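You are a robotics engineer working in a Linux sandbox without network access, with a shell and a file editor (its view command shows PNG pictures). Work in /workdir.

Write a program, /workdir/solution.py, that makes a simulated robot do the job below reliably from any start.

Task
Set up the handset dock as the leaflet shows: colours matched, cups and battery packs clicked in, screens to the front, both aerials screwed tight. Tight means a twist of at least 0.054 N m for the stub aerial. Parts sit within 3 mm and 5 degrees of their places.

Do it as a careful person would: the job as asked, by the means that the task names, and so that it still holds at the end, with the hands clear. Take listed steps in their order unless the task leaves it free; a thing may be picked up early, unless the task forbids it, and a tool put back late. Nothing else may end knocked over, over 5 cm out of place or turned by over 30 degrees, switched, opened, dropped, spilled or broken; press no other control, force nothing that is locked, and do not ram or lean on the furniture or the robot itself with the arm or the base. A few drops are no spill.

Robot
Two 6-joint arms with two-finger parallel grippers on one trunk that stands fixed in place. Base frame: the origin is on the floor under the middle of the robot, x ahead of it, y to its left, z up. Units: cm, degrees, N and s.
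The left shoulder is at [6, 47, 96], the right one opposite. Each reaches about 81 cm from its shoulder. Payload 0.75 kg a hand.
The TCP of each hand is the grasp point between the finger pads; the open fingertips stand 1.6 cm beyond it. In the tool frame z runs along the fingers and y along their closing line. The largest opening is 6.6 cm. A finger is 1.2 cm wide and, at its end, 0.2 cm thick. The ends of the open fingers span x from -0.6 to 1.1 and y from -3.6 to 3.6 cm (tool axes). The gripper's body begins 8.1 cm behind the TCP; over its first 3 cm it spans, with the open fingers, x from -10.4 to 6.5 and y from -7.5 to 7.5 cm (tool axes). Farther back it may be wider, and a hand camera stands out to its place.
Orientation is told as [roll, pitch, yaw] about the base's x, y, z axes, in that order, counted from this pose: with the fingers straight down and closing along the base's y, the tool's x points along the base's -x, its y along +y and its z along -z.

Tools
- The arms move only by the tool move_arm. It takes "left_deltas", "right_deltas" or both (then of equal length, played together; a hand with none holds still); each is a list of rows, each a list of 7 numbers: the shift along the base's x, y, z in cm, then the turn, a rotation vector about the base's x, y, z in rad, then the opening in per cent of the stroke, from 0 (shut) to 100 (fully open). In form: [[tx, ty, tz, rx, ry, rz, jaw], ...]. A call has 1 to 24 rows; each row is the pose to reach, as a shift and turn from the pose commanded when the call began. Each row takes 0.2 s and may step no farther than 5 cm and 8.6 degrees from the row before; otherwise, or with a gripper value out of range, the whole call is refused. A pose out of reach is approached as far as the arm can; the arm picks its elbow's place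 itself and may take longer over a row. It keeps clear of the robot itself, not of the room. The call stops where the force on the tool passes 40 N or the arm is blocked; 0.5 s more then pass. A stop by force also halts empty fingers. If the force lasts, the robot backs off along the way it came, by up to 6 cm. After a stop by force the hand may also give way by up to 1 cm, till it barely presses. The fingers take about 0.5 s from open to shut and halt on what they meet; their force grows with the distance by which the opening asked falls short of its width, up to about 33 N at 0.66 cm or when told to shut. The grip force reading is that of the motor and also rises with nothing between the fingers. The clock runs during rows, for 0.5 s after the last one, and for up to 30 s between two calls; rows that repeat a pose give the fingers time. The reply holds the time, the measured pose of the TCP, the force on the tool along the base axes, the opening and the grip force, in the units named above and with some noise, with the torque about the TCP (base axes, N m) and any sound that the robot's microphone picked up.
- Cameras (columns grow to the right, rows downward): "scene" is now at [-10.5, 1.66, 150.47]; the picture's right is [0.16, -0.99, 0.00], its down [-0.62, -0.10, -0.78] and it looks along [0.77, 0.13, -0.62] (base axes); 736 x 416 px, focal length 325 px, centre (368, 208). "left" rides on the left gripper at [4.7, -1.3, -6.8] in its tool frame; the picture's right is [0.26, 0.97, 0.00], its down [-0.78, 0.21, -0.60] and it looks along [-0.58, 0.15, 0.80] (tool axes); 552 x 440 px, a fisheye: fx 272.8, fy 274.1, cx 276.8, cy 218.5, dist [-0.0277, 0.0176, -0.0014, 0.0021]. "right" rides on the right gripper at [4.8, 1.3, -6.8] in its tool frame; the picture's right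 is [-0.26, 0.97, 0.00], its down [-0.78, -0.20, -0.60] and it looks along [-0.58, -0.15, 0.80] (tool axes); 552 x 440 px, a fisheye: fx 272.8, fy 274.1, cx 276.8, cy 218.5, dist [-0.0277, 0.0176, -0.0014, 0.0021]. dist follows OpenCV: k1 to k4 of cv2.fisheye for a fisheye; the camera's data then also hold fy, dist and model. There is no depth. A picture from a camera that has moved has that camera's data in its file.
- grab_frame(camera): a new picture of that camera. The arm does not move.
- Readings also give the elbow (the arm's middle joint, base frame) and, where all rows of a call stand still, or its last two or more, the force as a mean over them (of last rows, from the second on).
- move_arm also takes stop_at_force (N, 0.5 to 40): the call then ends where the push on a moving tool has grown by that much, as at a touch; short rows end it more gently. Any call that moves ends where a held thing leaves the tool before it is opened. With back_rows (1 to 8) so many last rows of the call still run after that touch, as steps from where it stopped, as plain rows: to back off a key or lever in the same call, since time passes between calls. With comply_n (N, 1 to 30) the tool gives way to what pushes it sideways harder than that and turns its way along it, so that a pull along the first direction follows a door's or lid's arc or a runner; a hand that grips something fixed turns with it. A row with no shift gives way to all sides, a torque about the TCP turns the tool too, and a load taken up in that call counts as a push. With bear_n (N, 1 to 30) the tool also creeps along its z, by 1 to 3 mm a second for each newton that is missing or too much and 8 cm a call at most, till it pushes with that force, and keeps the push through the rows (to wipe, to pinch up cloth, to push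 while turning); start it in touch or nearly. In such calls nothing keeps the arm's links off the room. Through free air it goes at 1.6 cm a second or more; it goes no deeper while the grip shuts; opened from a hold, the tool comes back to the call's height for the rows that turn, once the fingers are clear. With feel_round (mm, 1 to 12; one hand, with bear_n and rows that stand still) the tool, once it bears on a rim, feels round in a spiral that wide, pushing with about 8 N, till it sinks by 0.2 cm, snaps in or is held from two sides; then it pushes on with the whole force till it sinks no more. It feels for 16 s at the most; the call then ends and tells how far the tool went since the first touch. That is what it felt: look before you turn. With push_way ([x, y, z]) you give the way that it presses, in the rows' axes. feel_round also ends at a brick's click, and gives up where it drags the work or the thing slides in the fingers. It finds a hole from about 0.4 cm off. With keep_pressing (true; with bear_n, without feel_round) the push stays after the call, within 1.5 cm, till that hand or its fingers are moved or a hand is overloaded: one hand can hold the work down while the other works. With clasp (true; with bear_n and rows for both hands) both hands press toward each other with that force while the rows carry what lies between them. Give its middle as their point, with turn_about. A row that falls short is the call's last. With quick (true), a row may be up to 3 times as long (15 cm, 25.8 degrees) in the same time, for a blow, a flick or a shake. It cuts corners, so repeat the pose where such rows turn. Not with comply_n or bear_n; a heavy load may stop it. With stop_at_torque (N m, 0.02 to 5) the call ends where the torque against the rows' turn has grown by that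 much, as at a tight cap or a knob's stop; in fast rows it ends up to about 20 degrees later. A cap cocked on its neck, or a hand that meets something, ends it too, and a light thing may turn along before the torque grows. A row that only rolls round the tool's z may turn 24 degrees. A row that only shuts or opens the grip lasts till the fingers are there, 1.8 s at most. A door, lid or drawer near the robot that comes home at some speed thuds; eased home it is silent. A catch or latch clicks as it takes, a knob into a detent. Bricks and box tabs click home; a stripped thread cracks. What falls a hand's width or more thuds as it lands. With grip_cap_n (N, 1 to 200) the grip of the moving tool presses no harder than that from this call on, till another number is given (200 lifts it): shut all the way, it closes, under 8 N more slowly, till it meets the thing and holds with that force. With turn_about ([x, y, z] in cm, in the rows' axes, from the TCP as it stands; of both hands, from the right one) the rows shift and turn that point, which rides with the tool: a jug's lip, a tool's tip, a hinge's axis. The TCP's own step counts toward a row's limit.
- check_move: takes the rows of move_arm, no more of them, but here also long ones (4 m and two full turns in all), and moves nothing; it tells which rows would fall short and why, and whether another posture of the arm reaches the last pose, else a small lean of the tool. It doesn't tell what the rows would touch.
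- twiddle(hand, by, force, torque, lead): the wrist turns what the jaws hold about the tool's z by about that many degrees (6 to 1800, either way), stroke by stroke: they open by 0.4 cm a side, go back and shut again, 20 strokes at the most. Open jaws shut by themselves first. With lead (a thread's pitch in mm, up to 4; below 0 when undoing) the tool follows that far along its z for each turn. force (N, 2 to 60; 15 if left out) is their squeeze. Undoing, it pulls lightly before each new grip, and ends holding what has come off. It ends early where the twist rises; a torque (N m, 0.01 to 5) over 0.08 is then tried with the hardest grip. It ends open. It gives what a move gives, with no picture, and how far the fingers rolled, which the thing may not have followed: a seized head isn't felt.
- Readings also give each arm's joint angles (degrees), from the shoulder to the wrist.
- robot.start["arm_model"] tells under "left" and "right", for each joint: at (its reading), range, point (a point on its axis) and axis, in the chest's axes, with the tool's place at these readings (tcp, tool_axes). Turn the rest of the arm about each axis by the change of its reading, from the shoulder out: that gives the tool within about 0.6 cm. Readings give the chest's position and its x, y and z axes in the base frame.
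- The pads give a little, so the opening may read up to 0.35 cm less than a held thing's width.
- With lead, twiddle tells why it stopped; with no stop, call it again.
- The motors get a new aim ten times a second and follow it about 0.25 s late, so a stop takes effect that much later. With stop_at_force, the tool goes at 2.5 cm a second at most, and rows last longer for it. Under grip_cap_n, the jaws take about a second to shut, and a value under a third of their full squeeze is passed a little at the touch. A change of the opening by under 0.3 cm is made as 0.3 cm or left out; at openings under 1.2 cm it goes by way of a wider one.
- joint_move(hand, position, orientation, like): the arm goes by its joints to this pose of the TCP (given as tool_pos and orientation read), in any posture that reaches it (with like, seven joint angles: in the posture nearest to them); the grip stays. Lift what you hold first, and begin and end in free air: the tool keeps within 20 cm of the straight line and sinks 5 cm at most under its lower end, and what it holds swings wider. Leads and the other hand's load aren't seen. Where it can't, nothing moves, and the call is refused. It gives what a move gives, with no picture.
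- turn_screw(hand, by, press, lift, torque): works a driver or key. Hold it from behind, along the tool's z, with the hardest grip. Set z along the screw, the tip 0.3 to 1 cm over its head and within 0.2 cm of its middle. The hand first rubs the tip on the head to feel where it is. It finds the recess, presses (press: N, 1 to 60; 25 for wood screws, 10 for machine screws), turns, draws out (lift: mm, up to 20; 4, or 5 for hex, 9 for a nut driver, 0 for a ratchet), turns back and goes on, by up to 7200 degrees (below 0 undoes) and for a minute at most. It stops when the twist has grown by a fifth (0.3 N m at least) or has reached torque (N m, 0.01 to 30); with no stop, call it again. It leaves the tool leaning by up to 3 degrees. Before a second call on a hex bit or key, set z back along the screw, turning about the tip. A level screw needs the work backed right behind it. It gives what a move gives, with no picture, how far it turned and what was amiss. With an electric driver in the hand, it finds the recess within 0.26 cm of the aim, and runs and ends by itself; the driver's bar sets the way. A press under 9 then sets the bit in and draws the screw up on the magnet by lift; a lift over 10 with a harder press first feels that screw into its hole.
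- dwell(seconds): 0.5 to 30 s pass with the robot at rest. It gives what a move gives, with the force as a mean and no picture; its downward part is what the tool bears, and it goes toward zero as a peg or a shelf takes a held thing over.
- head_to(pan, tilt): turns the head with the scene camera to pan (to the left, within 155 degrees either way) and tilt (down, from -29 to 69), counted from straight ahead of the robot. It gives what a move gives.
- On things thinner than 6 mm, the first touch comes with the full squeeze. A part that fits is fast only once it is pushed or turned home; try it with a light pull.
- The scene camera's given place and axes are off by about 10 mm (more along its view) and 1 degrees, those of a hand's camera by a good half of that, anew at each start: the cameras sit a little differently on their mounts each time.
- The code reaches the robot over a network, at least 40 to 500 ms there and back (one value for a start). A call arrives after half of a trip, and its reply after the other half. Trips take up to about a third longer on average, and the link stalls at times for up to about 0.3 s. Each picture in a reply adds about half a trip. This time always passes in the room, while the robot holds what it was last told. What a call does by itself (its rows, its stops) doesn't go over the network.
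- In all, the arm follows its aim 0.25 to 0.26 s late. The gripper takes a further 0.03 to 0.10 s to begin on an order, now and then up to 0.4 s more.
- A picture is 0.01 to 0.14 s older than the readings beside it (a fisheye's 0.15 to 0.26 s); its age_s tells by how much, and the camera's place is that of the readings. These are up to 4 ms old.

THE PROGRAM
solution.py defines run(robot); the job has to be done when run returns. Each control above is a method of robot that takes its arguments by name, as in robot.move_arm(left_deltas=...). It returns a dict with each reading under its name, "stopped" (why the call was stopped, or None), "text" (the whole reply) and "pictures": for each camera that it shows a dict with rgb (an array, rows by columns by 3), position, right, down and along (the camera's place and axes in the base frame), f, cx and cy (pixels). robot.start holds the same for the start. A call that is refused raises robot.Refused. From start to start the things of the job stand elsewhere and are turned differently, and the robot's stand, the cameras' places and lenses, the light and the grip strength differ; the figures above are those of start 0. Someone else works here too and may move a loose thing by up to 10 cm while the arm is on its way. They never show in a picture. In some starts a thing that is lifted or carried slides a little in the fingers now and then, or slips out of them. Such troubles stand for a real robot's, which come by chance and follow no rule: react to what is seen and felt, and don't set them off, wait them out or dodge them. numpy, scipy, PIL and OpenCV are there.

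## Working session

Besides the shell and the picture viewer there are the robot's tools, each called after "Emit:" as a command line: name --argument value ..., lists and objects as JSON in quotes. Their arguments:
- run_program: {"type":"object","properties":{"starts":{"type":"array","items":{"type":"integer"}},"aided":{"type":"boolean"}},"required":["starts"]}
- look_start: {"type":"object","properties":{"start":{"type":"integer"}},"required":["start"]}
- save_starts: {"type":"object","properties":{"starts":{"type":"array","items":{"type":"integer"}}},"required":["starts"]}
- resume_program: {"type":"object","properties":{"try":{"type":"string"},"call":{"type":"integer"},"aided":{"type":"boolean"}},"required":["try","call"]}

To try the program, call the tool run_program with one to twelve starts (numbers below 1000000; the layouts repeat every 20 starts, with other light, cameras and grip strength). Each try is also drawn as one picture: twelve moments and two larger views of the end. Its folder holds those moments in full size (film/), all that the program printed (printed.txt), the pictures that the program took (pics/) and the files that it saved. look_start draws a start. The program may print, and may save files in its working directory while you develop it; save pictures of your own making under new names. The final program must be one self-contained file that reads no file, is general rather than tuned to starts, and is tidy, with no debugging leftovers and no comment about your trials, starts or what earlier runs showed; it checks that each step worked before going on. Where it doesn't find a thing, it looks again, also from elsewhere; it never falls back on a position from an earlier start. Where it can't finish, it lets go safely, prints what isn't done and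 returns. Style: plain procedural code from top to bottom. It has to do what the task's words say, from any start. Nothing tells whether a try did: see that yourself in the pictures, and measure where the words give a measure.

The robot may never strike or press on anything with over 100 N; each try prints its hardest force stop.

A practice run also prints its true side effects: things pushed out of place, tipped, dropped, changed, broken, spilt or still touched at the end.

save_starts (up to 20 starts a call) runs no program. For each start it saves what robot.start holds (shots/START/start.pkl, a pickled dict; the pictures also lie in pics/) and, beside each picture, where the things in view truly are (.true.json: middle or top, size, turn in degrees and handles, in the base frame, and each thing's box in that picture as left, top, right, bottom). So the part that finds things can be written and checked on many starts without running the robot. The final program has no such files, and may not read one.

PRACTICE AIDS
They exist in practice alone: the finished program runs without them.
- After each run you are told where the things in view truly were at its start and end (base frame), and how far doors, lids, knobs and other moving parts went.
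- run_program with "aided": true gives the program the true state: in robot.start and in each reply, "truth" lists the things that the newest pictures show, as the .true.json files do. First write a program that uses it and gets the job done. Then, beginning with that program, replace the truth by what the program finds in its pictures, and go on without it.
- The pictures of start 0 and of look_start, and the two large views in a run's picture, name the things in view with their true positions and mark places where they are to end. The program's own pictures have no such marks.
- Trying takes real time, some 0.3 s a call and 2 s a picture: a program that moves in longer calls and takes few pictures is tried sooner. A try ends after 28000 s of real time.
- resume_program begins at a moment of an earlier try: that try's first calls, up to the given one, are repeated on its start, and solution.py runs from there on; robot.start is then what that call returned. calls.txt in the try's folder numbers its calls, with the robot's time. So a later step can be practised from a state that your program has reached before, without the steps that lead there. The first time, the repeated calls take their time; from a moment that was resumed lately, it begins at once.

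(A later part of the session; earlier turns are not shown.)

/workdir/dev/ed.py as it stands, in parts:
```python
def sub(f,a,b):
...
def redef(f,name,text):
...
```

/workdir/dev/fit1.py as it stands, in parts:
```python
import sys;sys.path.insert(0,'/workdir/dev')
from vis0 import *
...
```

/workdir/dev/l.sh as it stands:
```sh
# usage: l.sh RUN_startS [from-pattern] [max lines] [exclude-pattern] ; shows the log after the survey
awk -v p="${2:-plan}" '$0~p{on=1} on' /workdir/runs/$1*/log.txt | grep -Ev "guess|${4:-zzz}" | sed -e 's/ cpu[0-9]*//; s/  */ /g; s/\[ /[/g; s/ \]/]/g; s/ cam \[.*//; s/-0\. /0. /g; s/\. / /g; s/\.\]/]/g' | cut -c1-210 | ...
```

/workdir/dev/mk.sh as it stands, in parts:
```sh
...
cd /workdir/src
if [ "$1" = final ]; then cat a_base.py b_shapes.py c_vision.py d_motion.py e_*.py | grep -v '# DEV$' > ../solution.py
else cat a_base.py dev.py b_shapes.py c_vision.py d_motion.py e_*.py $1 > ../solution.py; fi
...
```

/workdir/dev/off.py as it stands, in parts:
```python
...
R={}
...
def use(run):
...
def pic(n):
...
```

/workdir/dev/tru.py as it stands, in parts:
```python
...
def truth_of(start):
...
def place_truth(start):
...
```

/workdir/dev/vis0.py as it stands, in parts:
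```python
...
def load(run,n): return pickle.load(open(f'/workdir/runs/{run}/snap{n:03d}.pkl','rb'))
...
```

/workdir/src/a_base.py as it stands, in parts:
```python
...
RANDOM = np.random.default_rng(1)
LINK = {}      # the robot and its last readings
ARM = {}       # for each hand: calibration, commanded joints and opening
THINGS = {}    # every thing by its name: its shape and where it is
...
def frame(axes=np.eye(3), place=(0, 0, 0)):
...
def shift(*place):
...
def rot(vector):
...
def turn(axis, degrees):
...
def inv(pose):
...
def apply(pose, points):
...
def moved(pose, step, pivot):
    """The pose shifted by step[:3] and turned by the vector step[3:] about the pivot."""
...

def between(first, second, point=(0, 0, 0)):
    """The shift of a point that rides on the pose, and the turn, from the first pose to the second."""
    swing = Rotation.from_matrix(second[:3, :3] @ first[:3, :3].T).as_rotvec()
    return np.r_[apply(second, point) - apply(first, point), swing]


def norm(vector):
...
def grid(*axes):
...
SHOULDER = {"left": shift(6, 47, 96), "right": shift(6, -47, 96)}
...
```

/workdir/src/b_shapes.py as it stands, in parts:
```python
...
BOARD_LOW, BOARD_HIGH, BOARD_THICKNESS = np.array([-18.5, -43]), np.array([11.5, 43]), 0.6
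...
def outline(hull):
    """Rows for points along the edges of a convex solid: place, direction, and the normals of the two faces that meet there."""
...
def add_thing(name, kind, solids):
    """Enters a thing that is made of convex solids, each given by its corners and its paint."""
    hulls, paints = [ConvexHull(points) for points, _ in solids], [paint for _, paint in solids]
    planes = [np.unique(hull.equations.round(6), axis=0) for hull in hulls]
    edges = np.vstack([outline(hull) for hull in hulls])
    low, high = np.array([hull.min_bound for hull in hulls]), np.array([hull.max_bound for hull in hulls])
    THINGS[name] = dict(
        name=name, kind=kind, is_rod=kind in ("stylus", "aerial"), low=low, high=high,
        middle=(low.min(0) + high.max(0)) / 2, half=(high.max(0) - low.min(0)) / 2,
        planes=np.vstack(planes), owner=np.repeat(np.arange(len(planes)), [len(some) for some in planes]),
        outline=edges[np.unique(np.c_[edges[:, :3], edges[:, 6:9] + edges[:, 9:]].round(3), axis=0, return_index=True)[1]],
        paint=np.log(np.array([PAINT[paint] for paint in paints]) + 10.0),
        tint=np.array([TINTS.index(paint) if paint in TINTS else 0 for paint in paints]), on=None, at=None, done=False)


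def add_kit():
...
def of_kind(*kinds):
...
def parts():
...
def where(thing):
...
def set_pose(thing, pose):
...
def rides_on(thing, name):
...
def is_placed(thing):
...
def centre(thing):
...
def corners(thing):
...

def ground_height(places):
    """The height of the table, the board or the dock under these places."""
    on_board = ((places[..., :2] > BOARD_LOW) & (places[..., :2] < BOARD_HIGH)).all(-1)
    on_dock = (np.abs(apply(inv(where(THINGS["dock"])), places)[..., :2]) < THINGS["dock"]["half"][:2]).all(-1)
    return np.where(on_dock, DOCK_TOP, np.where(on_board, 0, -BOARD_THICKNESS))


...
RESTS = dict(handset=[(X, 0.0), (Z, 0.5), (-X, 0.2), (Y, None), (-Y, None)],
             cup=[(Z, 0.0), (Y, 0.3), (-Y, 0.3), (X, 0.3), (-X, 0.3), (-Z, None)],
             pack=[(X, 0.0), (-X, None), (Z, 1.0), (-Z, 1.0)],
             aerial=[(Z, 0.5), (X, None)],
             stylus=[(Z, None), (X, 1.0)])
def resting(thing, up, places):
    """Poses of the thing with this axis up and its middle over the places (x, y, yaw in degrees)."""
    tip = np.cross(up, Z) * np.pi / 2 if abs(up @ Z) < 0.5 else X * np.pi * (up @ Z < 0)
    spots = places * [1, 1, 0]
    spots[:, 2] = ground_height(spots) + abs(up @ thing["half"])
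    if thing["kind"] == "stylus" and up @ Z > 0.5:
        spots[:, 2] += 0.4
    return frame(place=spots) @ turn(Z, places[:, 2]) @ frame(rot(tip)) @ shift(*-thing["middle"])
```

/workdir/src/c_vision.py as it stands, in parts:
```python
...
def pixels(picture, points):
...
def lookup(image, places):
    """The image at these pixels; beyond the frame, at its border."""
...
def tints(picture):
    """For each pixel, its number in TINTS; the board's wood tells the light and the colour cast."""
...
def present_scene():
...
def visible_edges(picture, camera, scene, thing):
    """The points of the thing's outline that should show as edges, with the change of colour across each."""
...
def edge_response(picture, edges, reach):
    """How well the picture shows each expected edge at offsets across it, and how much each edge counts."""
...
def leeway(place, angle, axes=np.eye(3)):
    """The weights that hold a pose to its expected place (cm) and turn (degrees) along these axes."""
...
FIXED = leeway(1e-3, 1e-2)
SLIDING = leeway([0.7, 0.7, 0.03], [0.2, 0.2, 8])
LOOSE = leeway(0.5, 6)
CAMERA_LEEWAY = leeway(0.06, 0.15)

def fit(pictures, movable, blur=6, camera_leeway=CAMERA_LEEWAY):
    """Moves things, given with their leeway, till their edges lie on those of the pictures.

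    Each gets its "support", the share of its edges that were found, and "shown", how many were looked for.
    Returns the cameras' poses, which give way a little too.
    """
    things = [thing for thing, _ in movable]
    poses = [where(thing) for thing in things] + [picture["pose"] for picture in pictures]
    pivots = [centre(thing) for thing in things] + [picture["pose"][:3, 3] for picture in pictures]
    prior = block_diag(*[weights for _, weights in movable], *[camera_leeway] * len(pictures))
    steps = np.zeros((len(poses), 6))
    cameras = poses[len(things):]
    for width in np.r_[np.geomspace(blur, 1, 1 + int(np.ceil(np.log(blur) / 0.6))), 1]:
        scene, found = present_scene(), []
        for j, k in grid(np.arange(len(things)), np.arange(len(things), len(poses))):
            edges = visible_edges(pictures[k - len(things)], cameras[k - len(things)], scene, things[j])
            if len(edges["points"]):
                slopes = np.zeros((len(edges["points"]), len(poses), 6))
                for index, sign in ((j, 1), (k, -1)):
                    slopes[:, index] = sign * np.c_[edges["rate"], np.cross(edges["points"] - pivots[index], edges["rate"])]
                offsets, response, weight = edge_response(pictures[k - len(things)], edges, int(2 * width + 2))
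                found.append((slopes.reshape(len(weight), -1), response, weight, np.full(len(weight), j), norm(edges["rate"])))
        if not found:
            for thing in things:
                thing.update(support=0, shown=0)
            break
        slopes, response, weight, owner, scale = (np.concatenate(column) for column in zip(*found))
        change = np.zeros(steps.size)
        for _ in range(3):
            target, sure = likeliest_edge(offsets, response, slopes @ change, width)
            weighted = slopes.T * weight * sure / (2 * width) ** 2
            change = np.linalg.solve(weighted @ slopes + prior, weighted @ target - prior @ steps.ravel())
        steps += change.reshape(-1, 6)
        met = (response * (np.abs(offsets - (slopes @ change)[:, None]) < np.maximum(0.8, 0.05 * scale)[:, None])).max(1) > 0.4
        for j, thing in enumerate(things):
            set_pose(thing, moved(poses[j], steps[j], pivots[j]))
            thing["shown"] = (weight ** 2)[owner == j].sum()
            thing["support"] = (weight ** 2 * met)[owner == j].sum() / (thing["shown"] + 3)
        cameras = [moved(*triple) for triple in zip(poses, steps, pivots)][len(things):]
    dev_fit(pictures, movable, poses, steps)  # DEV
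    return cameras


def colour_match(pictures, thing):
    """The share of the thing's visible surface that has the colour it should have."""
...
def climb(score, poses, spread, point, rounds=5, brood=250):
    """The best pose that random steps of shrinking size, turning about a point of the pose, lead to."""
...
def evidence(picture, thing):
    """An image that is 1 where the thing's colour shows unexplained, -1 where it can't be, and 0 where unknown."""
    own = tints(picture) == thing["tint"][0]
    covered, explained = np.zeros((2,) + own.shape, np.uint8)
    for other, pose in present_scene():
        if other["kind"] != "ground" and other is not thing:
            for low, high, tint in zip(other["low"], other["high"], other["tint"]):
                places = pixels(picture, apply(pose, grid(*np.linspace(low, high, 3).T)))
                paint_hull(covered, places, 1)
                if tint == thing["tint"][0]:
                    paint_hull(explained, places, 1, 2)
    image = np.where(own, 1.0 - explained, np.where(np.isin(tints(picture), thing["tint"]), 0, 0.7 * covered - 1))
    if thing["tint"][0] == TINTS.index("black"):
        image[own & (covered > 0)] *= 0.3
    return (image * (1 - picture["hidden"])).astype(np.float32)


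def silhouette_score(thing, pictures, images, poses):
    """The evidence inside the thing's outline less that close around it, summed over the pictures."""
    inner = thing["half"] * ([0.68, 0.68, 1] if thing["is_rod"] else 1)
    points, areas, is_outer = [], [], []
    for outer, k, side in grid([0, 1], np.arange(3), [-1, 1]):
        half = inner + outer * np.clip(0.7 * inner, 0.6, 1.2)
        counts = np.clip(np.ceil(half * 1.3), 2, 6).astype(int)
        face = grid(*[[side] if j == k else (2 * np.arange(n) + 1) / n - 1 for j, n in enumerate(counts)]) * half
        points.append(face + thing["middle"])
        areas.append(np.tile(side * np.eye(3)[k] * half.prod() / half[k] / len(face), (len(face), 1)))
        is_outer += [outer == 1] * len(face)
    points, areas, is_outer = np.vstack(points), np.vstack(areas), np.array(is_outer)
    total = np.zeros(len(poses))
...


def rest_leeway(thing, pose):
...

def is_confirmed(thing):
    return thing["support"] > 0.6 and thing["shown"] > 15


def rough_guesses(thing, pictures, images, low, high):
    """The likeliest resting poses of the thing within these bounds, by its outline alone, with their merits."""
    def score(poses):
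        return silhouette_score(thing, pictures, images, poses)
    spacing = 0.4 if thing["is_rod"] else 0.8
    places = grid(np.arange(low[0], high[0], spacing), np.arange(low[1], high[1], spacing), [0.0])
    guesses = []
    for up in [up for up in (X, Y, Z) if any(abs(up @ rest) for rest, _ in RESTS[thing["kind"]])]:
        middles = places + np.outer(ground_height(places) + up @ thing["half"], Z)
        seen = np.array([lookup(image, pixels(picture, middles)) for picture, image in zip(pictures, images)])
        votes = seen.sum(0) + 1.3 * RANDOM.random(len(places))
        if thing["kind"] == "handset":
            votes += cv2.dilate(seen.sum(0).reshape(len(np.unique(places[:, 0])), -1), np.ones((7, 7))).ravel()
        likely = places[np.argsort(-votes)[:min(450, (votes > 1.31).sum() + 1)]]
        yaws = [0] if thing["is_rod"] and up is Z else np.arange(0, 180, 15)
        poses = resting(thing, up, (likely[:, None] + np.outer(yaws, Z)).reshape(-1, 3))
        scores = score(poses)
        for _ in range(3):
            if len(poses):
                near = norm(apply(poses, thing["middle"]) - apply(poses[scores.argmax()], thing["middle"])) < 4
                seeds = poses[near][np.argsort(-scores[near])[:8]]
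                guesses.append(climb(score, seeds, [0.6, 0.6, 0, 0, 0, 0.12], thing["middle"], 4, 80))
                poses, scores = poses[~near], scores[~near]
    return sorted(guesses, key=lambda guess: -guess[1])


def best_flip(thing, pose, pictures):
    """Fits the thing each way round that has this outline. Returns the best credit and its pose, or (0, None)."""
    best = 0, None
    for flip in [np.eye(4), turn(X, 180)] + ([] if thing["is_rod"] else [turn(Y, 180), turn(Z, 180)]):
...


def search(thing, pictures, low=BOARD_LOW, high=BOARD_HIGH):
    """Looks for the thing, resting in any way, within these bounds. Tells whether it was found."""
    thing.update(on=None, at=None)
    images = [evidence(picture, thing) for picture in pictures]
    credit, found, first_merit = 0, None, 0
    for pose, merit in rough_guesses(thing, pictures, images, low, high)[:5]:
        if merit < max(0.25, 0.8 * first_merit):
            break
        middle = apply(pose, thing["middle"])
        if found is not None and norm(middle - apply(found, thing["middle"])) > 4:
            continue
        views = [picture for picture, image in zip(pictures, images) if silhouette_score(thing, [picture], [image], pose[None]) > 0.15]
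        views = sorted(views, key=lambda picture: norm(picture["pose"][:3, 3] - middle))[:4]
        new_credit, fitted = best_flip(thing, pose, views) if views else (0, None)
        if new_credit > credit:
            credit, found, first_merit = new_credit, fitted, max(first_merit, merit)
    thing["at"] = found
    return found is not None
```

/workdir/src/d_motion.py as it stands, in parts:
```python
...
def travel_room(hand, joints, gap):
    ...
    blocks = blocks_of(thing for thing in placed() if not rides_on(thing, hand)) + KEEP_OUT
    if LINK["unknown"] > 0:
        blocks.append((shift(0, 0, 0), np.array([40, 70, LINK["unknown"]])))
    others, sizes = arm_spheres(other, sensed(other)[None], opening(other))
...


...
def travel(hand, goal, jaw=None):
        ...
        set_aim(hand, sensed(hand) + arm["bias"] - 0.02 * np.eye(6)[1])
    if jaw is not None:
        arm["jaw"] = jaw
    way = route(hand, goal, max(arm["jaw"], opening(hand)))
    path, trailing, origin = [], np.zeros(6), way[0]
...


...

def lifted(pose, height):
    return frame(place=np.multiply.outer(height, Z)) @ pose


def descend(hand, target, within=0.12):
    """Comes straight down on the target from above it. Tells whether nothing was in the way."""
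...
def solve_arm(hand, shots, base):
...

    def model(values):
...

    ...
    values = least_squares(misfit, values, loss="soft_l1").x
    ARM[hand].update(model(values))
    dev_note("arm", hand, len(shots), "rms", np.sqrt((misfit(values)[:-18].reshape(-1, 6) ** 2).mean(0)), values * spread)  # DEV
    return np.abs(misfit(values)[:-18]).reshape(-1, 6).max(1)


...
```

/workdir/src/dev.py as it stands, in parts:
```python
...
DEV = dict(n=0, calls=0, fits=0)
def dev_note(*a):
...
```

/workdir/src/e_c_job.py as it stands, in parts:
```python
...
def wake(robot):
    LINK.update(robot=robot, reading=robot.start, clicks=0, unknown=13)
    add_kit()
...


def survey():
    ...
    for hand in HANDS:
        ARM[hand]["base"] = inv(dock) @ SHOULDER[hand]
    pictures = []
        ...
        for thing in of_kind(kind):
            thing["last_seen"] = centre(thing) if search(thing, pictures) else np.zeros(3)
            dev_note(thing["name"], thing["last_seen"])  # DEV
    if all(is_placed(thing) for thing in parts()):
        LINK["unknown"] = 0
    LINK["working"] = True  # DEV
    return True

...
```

```bash
cd /workdir; cp -r src keep/src_ctx4; cat > /tmp/e.py <<'E'
import sys;sys.path.insert(0,'/workdir/dev')
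from ed import *
f='c_vision.py'
sub(f,'CAMERA_LEEWAY = leeway(0.06, 0.15)','CAMERA_LEEWAY = leeway(0.13, 0.18)')
sub(f,'''    Each gets its "support", the share of its edges that were found, and "shown", how many were looked for.
''','''    Each gets "shown", how many of its edges between two colours were looked for, "support", the share of them
    that was found, and a "credit" for all edges found less those missed.
''')
sub(f,'''                found.append((slopes.reshape(len(weight), -1), response, weight, np.full(len(weight), j), norm(edges["rate"])))''',
'''                found.append((slopes.reshape(len(weight), -1), response, weight, np.full(len(weight), j),
                              norm(edges["rate"]), norm(edges["colour"]) > 0.05))''')
sub(f,'thing.update(support=0, shown=0)','thing.update(support=0, shown=0, credit=0)')
sub(f,'slopes, response, weight, owner, scale = (','slopes, response, weight, owner, scale, painted = (')
sub(f,'''            thing["shown"] = (weight ** 2)[owner == j].sum()
            thing["support"] = (weight ** 2 * met)[owner == j].sum() / (thing["shown"] + 3)
''','''            count = weight ** 2 * (owner == j)
            thing.update(shown=count @ painted, support=count @ (painted & met) / (count @ painted + 3), credit=count @ (met - 0.45))
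''')
sub(f,'np.where(np.isin(tints(picture), thing["tint"]), 0, 0.7 * covered - 1))','np.where(np.isin(tints(picture), thing["tint"][thing["tint"] > 0]), 0, 0.7 * covered - 1))')
sub(f,'''        points.append(face + thing["middle"])
        areas.append(np.tile(side * np.eye(3)[k] * half.prod() / half[k] / len(face), (len(face), 1)))
''','''        is_screen = thing["kind"] == "handset" and (outer, k, side) == (0, 0, -1)
        points.append(face + thing["middle"])
        areas.append(np.tile(side * np.eye(3)[k] * half.prod() / half[k] / len(face) * (not is_screen), (len(face), 1)))
''')
redef(f,'is_confirmed','''
def is_confirmed(thing):
    return thing["support"] > 0.5 and thing["shown"] > 15


def track(hand, picture, thing, weights, spread=2.0):
    """Fits a thing that should lie within its leeway, or so many times that. Tells whether it was found there.

    A thing that isn't in the hand also corrects the arm's model for the posture of this, the hand's newest picture.
    """
    expected, is_held = where(thing), rides_on(thing, hand)

    def fit_from(pose):
        set_pose(thing, pose)
        camera = fit([picture], [(thing, weights)], 8, FIXED if is_held else CAMERA_LEEWAY)[0]
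        return {key: thing[key] for key in ("at", "support", "shown", "credit")}, camera
    results = [fit_from(expected)]
    if thing["support"] < 0.75:
        set_pose(thing, expected)
        steps = spread * RANDOM.multivariate_normal(np.zeros(6), np.linalg.inv(weights), 1500)
        poses = moved(expected, steps, centre(thing))
        if thing["kind"] != "fixture":
            poses = poses[np.argsort(-silhouette_score(thing, [picture], [evidence(picture, thing)], poses))]
        results += [fit_from(pose) for pose in poses[:4]]
    best, camera = max(results, key=lambda result: result[0]["credit"])
    thing.update(best)
    if not is_confirmed(thing) or (thing["kind"] != "fixture" and colour_match([picture], thing) < 0.5):
        set_pose(thing, expected)
        return False
    ARM[hand]["base"] = camera @ inv(picture["pose"]) @ ARM[hand]["base"]
    picture["pose"] = camera
    return True
''')
redef(f,'rough_guesses','''
def rough_guesses(thing, pictures, images, low, high):
    """The likeliest resting poses of the thing within these bounds, by its outline alone, with their merits."""
    def score(poses):
        return silhouette_score(thing, pictures, images, poses)
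    spacing, is_handset = 0.4 if thing["is_rod"] else 0.8, thing["kind"] == "handset"
    places = grid(np.arange(low[0], high[0], spacing), np.arange(low[1], high[1], spacing), [0.0])
    guesses = []
    for up in [up for up, _ in RESTS[thing["kind"]] if up.sum() > 0 or (is_handset and up[0] < 0)]:
        middles = places + np.outer(ground_height(places) + abs(up @ thing["half"]), Z)
        seen = np.array([lookup(image, pixels(picture, middles)) for picture, image in zip(pictures, images)])
        votes = seen.sum(0) + 1.3 * RANDOM.random(len(places))
        if is_handset:
            votes = np.maximum(votes, 0) + cv2.dilate(seen.sum(0).reshape(len(np.unique(places[:, 0])), -1), np.ones((9, 9))).ravel()
        likely = places[np.argsort(-votes)[:min(450, (votes > 1.31).sum() + 1)]]
        yaws = [0] if thing["is_rod"] and up[2] else np.arange(0, 360 if is_handset and not up[0] else 180, 15)
        poses = resting(thing, up, (likely[:, None] + np.outer(yaws, Z)).reshape(-1, 3))
        scores = score(poses)
        for _ in range(3):
            if len(poses):
                near = norm(apply(poses, thing["middle"]) - apply(poses[scores.argmax()], thing["middle"])) < 4
                seeds = poses[near][np.argsort(-scores[near])[:8]]
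                guesses.append(climb(score, seeds, [0.6, 0.6, 0, 0, 0, 0.12], thing["middle"], 4, 80))
                poses, scores = poses[~near], scores[~near]
    return sorted(guesses, key=lambda guess: -guess[1])
''')
redef(f,'best_flip','''
def fitted_flips(thing, pose, pictures):
    """Fits the thing each way round that has this outline. Returns the poses that hold up, each after its credit."""
    results = []
    for flip in [np.eye(4), turn(X, 180)] + ([] if thing["is_rod"] else [turn(Y, 180), turn(Z, 180)]):
        flipped = pose @ shift(*thing["middle"]) @ flip @ shift(*-thing["middle"])
        if thing["is_rod"] and flipped[2, 2] < -0.7:
            continue
        flipped = lifted(flipped, overhang(thing, flipped) - overhang(thing, pose))
        set_pose(thing, flipped)
        fit(pictures, [(thing, rest_leeway(thing, flipped))], 4)
        match = colour_match(pictures, thing)
        is_as_before = thing["last_seen"] is not None and norm(between(thing["last_seen"], flipped)[3:]) < 1
        dev_note("   guess", thing["name"], centre(thing), where(thing)[2, :3], thing["support"], thing["shown"], match, thing["credit"] * match ** 2)  # DEV
        if is_confirmed(thing) and match > 0.45 and thing["credit"] > 0:
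            results.append((thing["credit"] * match ** 2 * (1.3 if is_as_before else 1), where(thing)))
    return results
''')
redef(f,'search','''
def search(thing, pictures, low=BOARD_LOW, high=BOARD_HIGH):
    """Looks for the thing, resting in any way, within these bounds.

    Returns 0 if it wasn't found, and else up to 1, by how much better its pose fits than one that is turned over.
    """
    thing.update(on=None, at=None)
    images = [evidence(picture, thing) for picture in pictures]
    results, first_merit = [], 0
    for pose, merit in rough_guesses(thing, pictures, images, low, high)[:6]:
        middle = apply(pose, thing["middle"])
        if merit < max(0.2, 0.6 * first_merit) or (results and norm(middle - apply(results[0][1], thing["middle"])) > 4):
            continue
        views = [picture for picture, image in zip(pictures, images) if silhouette_score(thing, [picture], [image], pose[None]) > 0.1]
        views = sorted(views, key=lambda picture: norm(picture["pose"][:3, 3] - middle))[:4]
        if len(views) > 1:
            results = sorted(results + fitted_flips(thing, pose, views), key=lambda result: -result[0])
            first_merit = max(first_merit, merit * bool(results))
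    thing["at"] = results[0][1] if results else None
    if not results:
        return 0
    axes = slice(2, 3) if thing["is_rod"] else slice(3)
    rivals = [credit for credit, pose in results if norm((pose - thing["at"])[:3, axes].T).max() > 0.7]
    return max(1 - max(rivals, default=0) / results[0][0], 0.01)
''')
f='b_shapes.py'
sub(f,'on=None, at=None, done=False)','on=None, at=None, last_seen=None, done=False)')
sub(f,'''def ground_height(places):''','''def riders(thing):
    return [other for other in THINGS.values() if other["on"] == thing["name"]]


def overhang(thing, poses):
    """How far what rides on the thing reaches below the thing itself in these poses."""
    points = np.vstack([corners(thing)] + [apply(other["at"], corners(other)) for other in riders(thing)])
    heights = apply(poses, points)[..., 2]
    return heights[..., :8].min(-1) - heights.min(-1)


def ground_height(places):''')
sub(f,'''    return frame(place=spots) @ turn(Z, places[:, 2]) @ frame(rot(tip)) @ shift(*-thing["middle"])''',
'''    poses = frame(place=spots) @ turn(Z, places[:, 2]) @ frame(rot(tip)) @ shift(*-thing["middle"])
    return lifted(poses, overhang(thing, poses))''')
sub('d_motion.py','''def lifted(pose, height):
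    return frame(place=np.multiply.outer(height, Z)) @ pose


''','')
sub('a_base.py','''def between(first''','''def lifted(pose, height):
    return frame(place=np.multiply.outer(height, Z)) @ pose


def between(first''')
f='d_motion.py'
sub(f,'''    if LINK["unknown"] > 0:
        blocks.append((shift(0, 0, 0), np.array([40, 70, LINK["unknown"]])))''','''    if not all(is_placed(thing) for thing in parts()):
        blocks.append((shift(0, 0, 0), np.array([40, 70, 13])))''')
sub(f,'''    if jaw is not None:
        arm["jaw"] = jaw
''','''    arm.update(base=arm["stand"], jaw=arm["jaw"] if jaw is None else jaw)
''')
sub(f,'''    ARM[hand].update(model(values))
''','''    ARM[hand].update(model(values), stand=model(values)["base"])
''')
f='e_c_job.py'
sub(f,', clicks=0, unknown=13)',', clicks=0)')
sub(f,'''        ARM[hand]["base"] = inv(dock) @ SHOULDER[hand]''','''        ARM[hand]["base"] = ARM[hand]["stand"] = inv(dock) @ SHOULDER[hand]''')
sub(f,'''            thing["last_seen"] = centre(thing) if search(thing, pictures) else np.zeros(3)
            dev_note(thing["name"], thing["last_seen"])  # DEV
    if all(is_placed(thing) for thing in parts()):
        LINK["unknown"] = 0
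''','''            thing["doubtful"] = search(thing, pictures) < 0.1
            dev_note(thing["name"], thing["doubtful"], is_placed(thing) and centre(thing))  # DEV
''')
E
python3 /tmp/e.py; sh dev/mk.sh x_2.py; ls runs | grep 013 | tr '\n' ' '; ls runs | tr '\n' ' '; cat dev/dry.py | head -40
```

```text
1774 solution.py
013_start100 013_start102 013_start107 013_start113 002_start1 003_start2 004_start2 005_start4 006_start10 006_start30 007_start10 008_start10 009_start10 010_start10 011_start10 012_start30 013_start100 013_start102 013_start107 013_start113 014_start0 014_start10 015_start3 016_start0 016_start10 """plans the whole job on true layouts with ideal arms"""
from tru import *
import time
def ideal(s):
    THINGS.clear();add_kit();place_truth(s)
    d=[t for t in json.load(open(f'/workdir/shots/{s%20}/pics/000_scene.true.json'))['things'] if t['name']=='charging dock'][0]['centre']
    LINK.update(reading={'t':0},unknown=0)
    for h in HANDS: ARM[h]=dict(base=shift(-d[0],-d[1],-75.6)@SHOULDER[h],offset=np.zeros(6),mount=MOUNT[h])
    return d
def go(t,goal,onto):
    out=[]
    for k in range(5):
        m=plan(t,goal)
        if m is None: out.append('NONE');break
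        h,g,a,b,fin=m;attach(t,None,b);T=b@g['pose'];q=np.degrees(joints_for(h,T))
        out.append(f"{h[0]}{np.degrees(np.arccos(-(a@g['pose'])[2,2])):.0f}>{np.degrees(np.arccos(-T[2,2])):.0f}"+(f"/J3 {q[2]:.0f}" if fin else ''))
        if fin: break
    attach(t,onto,goal);return t['name'][:2]+t['kind'][0]+':'+','.join(out)
if __name__=='__main__':
  for s in map(int,sys.argv[1:]):
    open('log.txt','w');d=ideal(s);t0=time.process_time();o=[]
    if not all(is_placed(t) for t in parts()): print(s,'incomplete truth',[t['name'] for t in parts() if not is_placed(t)])
    for c in('green','blue','yellow'): o.append(go(THINGS[c+' cup'],cup_seat(c),'dock'))
    for c,n in zip(('yellow','blue','green'),'123'): o.append(go(THINGS['pack '+n],pack_seat(THINGS[c+' handset'],.4),c+' handset'))
    for c in('green','yellow','blue'): o.append(go(THINGS[c+' handset'],handset_seat(c),'dock'))
    for c in('blue','green','yellow'): o.append(go(THINGS[c+' stylus'],stylus_seat(c),'dock'))
    for c,n in(('left','1'),('right','2')): o.append(go(THINGS['aerial '+n],aerial_seat(c),'dock'))
    print(s,d[:2],f'{time.process_time()-t0:.0f}s',' '.join(o));os.rename('log.txt',f'dry{s}.txt')
```

```bash
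cd /workdir; cat > dev/srch.py <<'E'
"""srch.py RUN...: repeats the survey's search offline, with all views and with pairs of views"""
from tru import *
import time
S.dev_fit=lambda *a:None
def survey_pics(run):
    use(run);l=open(R['d']+'/log.txt').read().split('\n');n=int([x for x in l if 'guess' in x][0][1:].split()[0])
    views=[int(x[1:].split()[0]) for x in l if '] view' in x]
    ids=[i for i in R['ids'][1:] if i<=n and i not in views];last=R['states'][ids[-1]]
    for i in ids: R['states'][i]['ARM']=last['ARM']
    ps=[pic(i) for i in ids];ps=[p for p in ps if 'dist' in p]
    THINGS.clear();add_kit();return ps
if __name__=='__main__':
  for run in sys.argv[1:]:
    ps=survey_pics(run);T=truth_of(int(run.split('start')[1]));t0=time.process_time();o=[]
    for kind in ("handset", "cup", "stylus", "pack", "aerial"):
        for t in of_kind(kind):
            m=search(t,ps)
            if not m: o.append(t['name']+' MISSED');continue
            c=[(norm(centre(t)-apply(p,t['middle'])),np.degrees(norm(between(p,where(t))[3:])) if not t['is_rod'] else np.degrees(np.arccos(min(where(t)[2,2],1)))) for n,p in T.items() if THINGS[n]['kind']==kind]
            e=min(c);o.append(f"{kind[0]} {m:.2f}"+(f" ERR {e[0]:.1f} {e[1]:.0f}" if e[0]>.4 or e[1]>6 else ''))
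    print(run,len(ps),f'{time.process_time()-t0:.0f}s',' | '.join(o))
E
cd dev; (python3 srch.py 013_start100 013_start102 013_start107 013_start113 &  python3 srch.py 014_start0 015_start3 016_start10 016_start0; wait)
```

```text
013_start100 6 20s h 0.56 | h 0.55 | h 0.39 | c 0.03 | c 0.10 | c 0.09 | s 1.00 | s 1.00 | s 1.00 | p 0.52 | p 0.45 | p 0.41 | a 1.00 | a 1.00
013_start102 6 19s h 0.61 | h 0.67 | h 0.34 | c 0.22 | c 0.22 | c 0.22 | s 1.00 | s 1.00 | s 1.00 | p 0.51 | p 0.54 | p 0.53 | a 1.00 | a 1.00
013_start107 6 19s h 0.53 | h 0.69 | h 0.42 | c 0.14 | c 0.17 | c 0.22 | s 1.00 | s 1.00 | s 1.00 | p 0.60 | p 0.58 | p 0.49 | a 1.00 | a 1.00
013_start113 6 20s h 0.62 | h 0.68 | h 0.35 | c 0.10 | c 0.20 | c 0.21 | s 1.00 | s 1.00 | s 1.00 | p 0.73 | p 0.50 | p 0.46 | a 1.00 | a 1.00
014_start0 8 26s h 0.60 | h 0.61 | h 0.40 | c 0.12 | c 0.13 | c 0.26 | s 1.00 | s 1.00 | s 1.00 | p 0.53 | p 0.60 | p 0.53 | a 1.00 | a 1.00
015_start3 8 27s h 0.56 | h 0.53 | h 0.47 | c 0.08 | c 0.40 | c 0.28 | s 1.00 | s 1.00 | s 1.00 | p 0.37 | p 0.35 | p 0.41 | a 1.00 | a 1.00
016_start10 8 29s h 0.59 | h 0.53 | h 0.38 | c 0.14 | c 0.39 | c 0.20 | s 1.00 | s 1.00 | s 1.00 | p 0.50 | p 0.42 | p 0.38 | a 1.00 | a 1.00
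016_start0 8 28s h 0.53 | h 0.53 | h 0.37 | c 0.07 | c 0.18 | c 0.21 | s 1.00 | s 1.00 | s 1.00 | p 0.47 | p 0.46 | p 0.34 | a 1.00 | a 1.00
```

```bash
cd /workdir; cat > dev/flips.py <<'E'
from srch import *
import itertools
REC=[]
def spy(pictures,movable,poses,steps):
    t=movable[0][0];sc=present_scene();rows=[]
    for p,s in zip(pictures,steps[1:]):
        E=visible_edges(p,moved(p['pose'],s,p['pose'][:3,3]),sc,t)
        if not len(E['points']): rows.append(np.zeros((0,5)));continue
        o,r,w=edge_response(p,E,3);near=np.abs(o)<np.maximum(.8,.05*norm(E['rate']))[:,None]
        E2=dict(E,shade=E['shade']*0);o,r2,w2=edge_response(p,E2,3)
        rows.append(np.c_[norm(E['colour'])>.05,w,E['length'],(r*near).max(1),(r2*near).max(1)])
    REC.append(rows)
out=[]
for run in sys.argv[1:]:
    ps=survey_pics(run);place_truth(int(run.split('start')[1]))
    for t in of_kind('cup'):
        T=where(t);im=[evidence(p,t) for p in ps];v=[p for p,i in zip(ps,im) if silhouette_score(t,[p],[i],T[None])>.1];v=sorted(v,key=lambda p:norm(p['pose'][:3,3]-centre(t)))[:4]
        S.dev_fit=spy;REC.clear();M=[]
        for f in(np.eye(4),turn(X,180),turn(Y,180),turn(Z,180),turn(Y,90),turn(Y,-90),turn(Y,90)@turn(X,180),turn(Y,-90)@turn(X,180)):
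            P=T@shift(*t['middle'])@f@shift(*-t['middle']);P=lifted(P,-apply(P,corners(t))[:,2].min());set_pose(t,P);fit(v,[(t,SLIDING)],4);M.append(colour_match(v,t))
        set_pose(t,T);out.append((list(REC),M))
pickle.dump(out,open('/tmp/flips.pkl','wb'))
E
cd dev; python3 flips.py 013_start100 013_start102 013_start107 013_start113 014_start0 015_start3 016_start10; cat > /tmp/q.py <<'E'
import pickle,numpy as np,itertools
np.set_printoptions(precision=2,suppress=True,linewidth=200)
D=pickle.load(open('/tmp/flips.pkl','rb'))
for k in (0,1,3,4):
    a=np.vstack([r for rec,M in D for r in rec[k]]);p=a[:,0]>0
    print(k,'painted met',(a[p,3]>.4).mean().round(2),p.sum(),'crease',(~p).sum(),'signed',[(a[~p,3]>t).mean().round(2).item() for t in(.2,.4,.6)],'unsigned',[(a[~p,4]>t).mean().round(2).item() for t in(.2,.3,.4,.6)])
def ev(name,f):
    m=[];m2=[]
    for rec,M in D:
        c=np.array([[f(r) for r in rows] for rows in rec])*np.array(M)[:,None]**2;s=c.sum(1);m.append(1-s[1:].max()/s[0])
        for i,j in itertools.combinations(range(c.shape[1]),2): s=c[:,i]+c[:,j];m2.append(1-s[1:].max()/s[0])
    print(name,np.percentile(m,[0,10,50]),np.percentile(m2,[0,10,50]),(np.array(m2)<0).mean().round(2))
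ev('now',lambda a:(a[:,1]**2*((a[:,3]>.4)-.45)).sum())
for col in(3,4):
 for w in(.3,.6,1):
  for th,b in((.4,.15),(.4,.25),(.25,.3),(.3,.2)):
    ev(f'{col} {w} {th} {b}',lambda a:np.where(a[:,0]>0,a[:,1]**2*((a[:,3]>.4)-.45),w*a[:,2]*((a[:,col]>th)-b)).sum())
E
python3 /tmp/q.py
```

```text
0 painted met 0.93 8335 crease 8729 signed [0.85, 0.74, 0.62] unsigned [0.94, 0.89, 0.84, 0.74]
1 painted met 0.75 8528 crease 1377 signed [0.71, 0.53, 0.4] unsigned [0.78, 0.68, 0.59, 0.44]
3 painted met 0.73 8423 crease 8459 signed [0.64, 0.48, 0.38] unsigned [0.83, 0.73, 0.65, 0.52]
4 painted met 0.61 8542 crease 3014 signed [0.53, 0.38, 0.29] unsigned [0.76, 0.65, 0.56, 0.44]
now [0.02 0.08 0.19] [-0.11  0.01  0.14] 0.07
3 0.3 0.4 0.15 [0.18 0.22 0.3 ] [-0.04  0.12  0.27] 0.02
3 0.3 0.4 0.25 [0.14 0.2  0.28] [-0.04  0.11  0.25] 0.02
3 0.3 0.25 0.3 [0.16 0.21 0.28] [-0.04  0.11  0.26] 0.02
3 0.3 0.3 0.2 [0.19 0.23 0.3 ] [-0.04  0.12  0.27] 0.02
3 0.6 0.4 0.15 [0.28 0.3  0.36] [0.02 0.18 0.36] 0.0
3 0.6 0.4 0.25 [0.25 0.32 0.37] [0.02 0.18 0.36] 0.0
3 0.6 0.25 0.3 [0.26 0.29 0.36] [0.02 0.17 0.35] 0.0
3 0.6 0.3 0.2 [0.26 0.28 0.37] [0.02 0.17 0.34] 0.0
3 1 0.4 0.15 [0.32 0.32 0.41] [0.06 0.21 0.37] 0.0
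3 1 0.4 0.25 [0.35 0.36 0.43] [0.08 0.22 0.41] 0.0
3 1 0.25 0.3 [0.3  0.33 0.4 ] [0.04 0.2  0.39] 0.0
3 1 0.3 0.2 [0.28 0.32 0.39] [0.03 0.19 0.37] 0.0
4 0.3 0.4 0.15 [0.18 0.22 0.3 ] [-0.04  0.11  0.27] 0.03
4 0.3 0.4 0.25 [0.19 0.19 0.3 ] [-0.04  0.11  0.27] 0.03
4 0.3 0.25 0.3 [0.16 0.2  0.28] [-0.08  0.1   0.27] 0.03
4 0.3 0.3 0.2 [0.17 0.21 0.29] [-0.05  0.11  0.27] 0.03
4 0.6 0.4 0.15 [0.23 0.26 0.33] [-0.02  0.13  0.31] 0.01
4 0.6 0.4 0.25 [0.26 0.28 0.35] [0.   0.15 0.32] 0.0
4 0.6 0.25 0.3 [0.2  0.24 0.32] [-0.05  0.11  0.29] 0.03
4 0.6 0.3 0.2 [0.21 0.24 0.32] [-0.05  0.12  0.29] 0.01
4 1 0.4 0.15 [0.23 0.27 0.33] [-0.05  0.11  0.32] 0.01
4 1 0.4 0.25 [0.26 0.29 0.35] [-0.02  0.14  0.34] 0.01
4 1 0.25 0.3 [0.18 0.27 0.32] [-0.09  0.11  0.3 ] 0.01
4 1 0.3 0.2 [0.2  0.26 0.32] [-0.08  0.1   0.3 ] 0.01
```

```bash
cd /workdir; sh dev/l.sh 016_start10 "ATTEMPT blue cup" 30 "TRUTH" | cut -c1-130; sh dev/l.sh 016_start10 "ATTEMPT yellow cup right 0" 22 "TRUTH|fit" | cut -c1-130
```

```text
[168 289s] ATTEMPT blue cup left 0 [-1 1]
[172 293s] fit 90 [172] | blue cup 0.76 96 [0 0 0.05] [-1.4 0.1 0] | dock 0.44 124 [0.01 -0.01 -0] [0 0 0.1]
[175 295s] hover [0.36 -0.28 0.83] [-2.6 -4.5 -0.2] F [-2 0 -6] gap 3.67
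[176 296s] push 1 0.35 0.63 0 0 [0.58 -0.56 0.85] [-3.2 -5.1 0] F [-1 0 0] gap 3.67
[177 297s] push 1 0.35 0.38 0 0 [0.53 -0.55 0.83] [-3.2 -5 0.1] F [1 0 2] gap 3.67
[178 298s] push 1 0.35 0.33 2.5 0 [0.28 -0.79 0.49] [-3.7 -4.4 0.4] F [2 -1 2] gap 3.67
[179 299s] push 1 0 0.23 3 0.78 [0 -0.47 0.47] [-3.8 -4.4 0.6] F [8 -9 -3] gap 3.67
[180 300s] push 1 0 0.23 3 1.56 [-0.01 -0.45 0.45] [-3.8 -4.4 0.6] F [3 -4 2] gap 3.67
[181 301s] push 1 0 0.23 3 2.6 [-0.01 -0.43 0.45] [-3.8 -4.4 0.6] F [9 -8 4] gap 3.67
[182 302s] push 0.5 0 0.18 3.5 1.9500000000000002 [-0.09 -0.26 0.53] [-2.3 -2 0.9] F [-4 5 3] gap 3.67
[183 303s] push 0 0 0.18 3.5 1.9500000000000002 [-0.15 -0.22 0.65] [-0.9 0.1 1] F [-5 4 4] gap 3.67
[184 304s] push 0 0 0.00 4 0 [-0.11 -0.21 0.64] [-0.9 0.2 0.8] F [-4 6 10] gap 3.67
[187 307s] ATTEMPT blue cup left 1 [1 -1]
[190 309s] fit 91 [190] | blue cup 0.75 93 [0 0.02 -0.02] [-1.5 -0.8 -0.3] | dock 0.38 115 [-0.04 0.05 -0] [0 0 0.2]
[192 311s] hover [-0.37 0.4 0.93] [3 4.7 0.1] F [-10 10 0] gap 3.67
[193 312s] push 1 0.35 0.63 0 0 [-0.19 0.19 0.92] [2.5 4.2 -0.1] F [0 0 1] gap 3.67
[194 313s] push 1 0.35 0.38 0 0 [-0.17 0.2 0.49] [2.6 4.1 0.2] F [-7 7 2] gap 3.67
[195 314s] push 1 0.35 0.33 2.5 0 [-0.14 0.19 0.47] [2.5 4 0.3] F [-2 3 5] gap 3.67
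[196 315s] push 1 0 0.23 3 0.78 [0.03 -0.07 0.17] [2.8 4.4 0.3] F [-11 12 6] gap 3.67
[197 316s] push 1 0 0.23 3 1.56 [0.04 -0.08 0.17] [2.7 4.4 0.3] F [-2 3 6] gap 3.67
[198 317s] push 1 0 0.23 3 2.6 [0.06 -0.09 0.17] [2.6 4.4 0.3] F [-2 2 7] gap 3.67
[199 318s] push 0.5 0 0.18 3.5 1.9500000000000002 [0.08 -0.13 0.18] [1 2.2 0.1] F [7 -5 3] gap 3.67
[200 319s] push 0 0 0.18 3.5 1.9500000000000002 [0.12 -0.13 0.22] [-0.4 0 0.2] F [6 -5 2] gap 3.7
[201 320s] push 0 0 0.00 4 0 [0.12 -0.09 0.18] [-0.2 -0.1 0.6] F [-3 4 9] gap 3.7
[203 322s] press 7 [0.11 -0.15 0.11] [-0.3 -0.1 0.5] F [4 -1 14] gap 3.67
[204 323s] !! move_arm None ['heard: snap']
[204 323s] press 11 [0.06 -0.08 0] [-0.6 0 0.6] F [-1 4 17] gap 3.7
[204 323s] CLICK
[209 328s] plan yellow cup right total 2.08 pick 0.75 place 1.11 to [-0.04 -8.91 4.33] [0 0 1] grasp [0 -0.15 2.66] dir [-0.01 0.2
[212 338s] fit 92 [212] | yellow cup 0.67 127 [-0.07 -0.11 -0.01] [0 0 -0.9]
[291 461s] ATTEMPT yellow cup right 0 [-1 -1]
[297 467s] hover [0.26 0.3 0.86] [2.7 -4.4 0.3] F [-6 -5 3] gap 3.67
[298 468s] push 1 0.35 0.63 0 0 [0.23 0.33 0.43] [2.8 -4.2 0.1] F [-7 -5 4] gap 3.67
[299 469s] push 1 0.35 0.38 0 0 [0.39 0.35 0.4] [2.7 -4.4 -0.3] F [0 -1 1] gap 3.67
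[300 470s] push 1 0.35 0.33 2.5 0 [0.42 0.34 0.39] [2.7 -4.7 -0.1] F [-1 2 4] gap 3.67
[301 471s] push 1 0 0.23 3 0.78 [0.22 -0.1 0.39] [2.1 -5.2 0.9] F [6 6 -1] gap 3.67
[302 472s] push 1 0 0.23 3 1.56 [0.19 -0.08 0.32] [2 -5.7 1] F [5 4 8] gap 3.67
[303 473s] push 1 0 0.23 3 2.6 [0.19 -0.11 0.31] [2 -5.8 1.2] F [1 2 7] gap 3.67
[304 474s] push 0.5 0 0.18 3.5 1.9500000000000002 [0.17 -0.12 0.43] [0.5 -3.6 1.4] F [-6 -2 8] gap 3.67
[305 475s] push 0 0 0.18 3.5 1.9500000000000002 [0.09 -0.07 0.46] [-0.9 -1.1 1.3] F [-7 -2 8] gap 3.67
[306 476s] push 0 0 0.00 4 0 [0.08 0.02 0.3] [-0.5 -0.9 0.7] F [0 1 10] gap 3.67
[308 478s] press 7 [0.04 0.05 0.29] [-0.5 -1 0.8] F [-5 -1 13] gap 3.67
[309 479s] press 11 [0.02 -0.18 -0.08] [-1.5 -1.4 1.4] F [-1 1 14] gap 3.67
[310 480s] press 15 [0.05 -0.2 -0.07] [-2.1 -2 1.7] F [-1 3 18] gap 3.67
[311 481s] press 19 [0.06 -0.21 -0.07] [-2.2 -2 1.8] F [2 6 23] gap 3.67
[312 482s] press 23 [0.06 -0.23 -0.08] [-2.6 -2.1 2] F [-1 6 27] gap 3.67
[313 484s] press 27 [0.1 -0.24 -0.08] [-3.2 -2.5 2.3] F [-2 6 32] gap 3.7
[314 485s] press 31 [0.15 -0.23 -0.03] [-4.5 -3.6 3.2] F [4 11 37] gap 3.7
[314 485s] NOCLICK
[316 488s] ATTEMPT yellow cup right 1 [1 1]
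[320 491s] hover [-0.35 -0.27 1.02] [-2.3 4.6 -0.2] F [-7 -6 2] gap 3.7
[321 492s] push 1 0.35 0.63 0 0 [-0.23 -0.37 0.69] [-2.9 4.4 -0.1] F [-8 -6 1] gap 3.7
```

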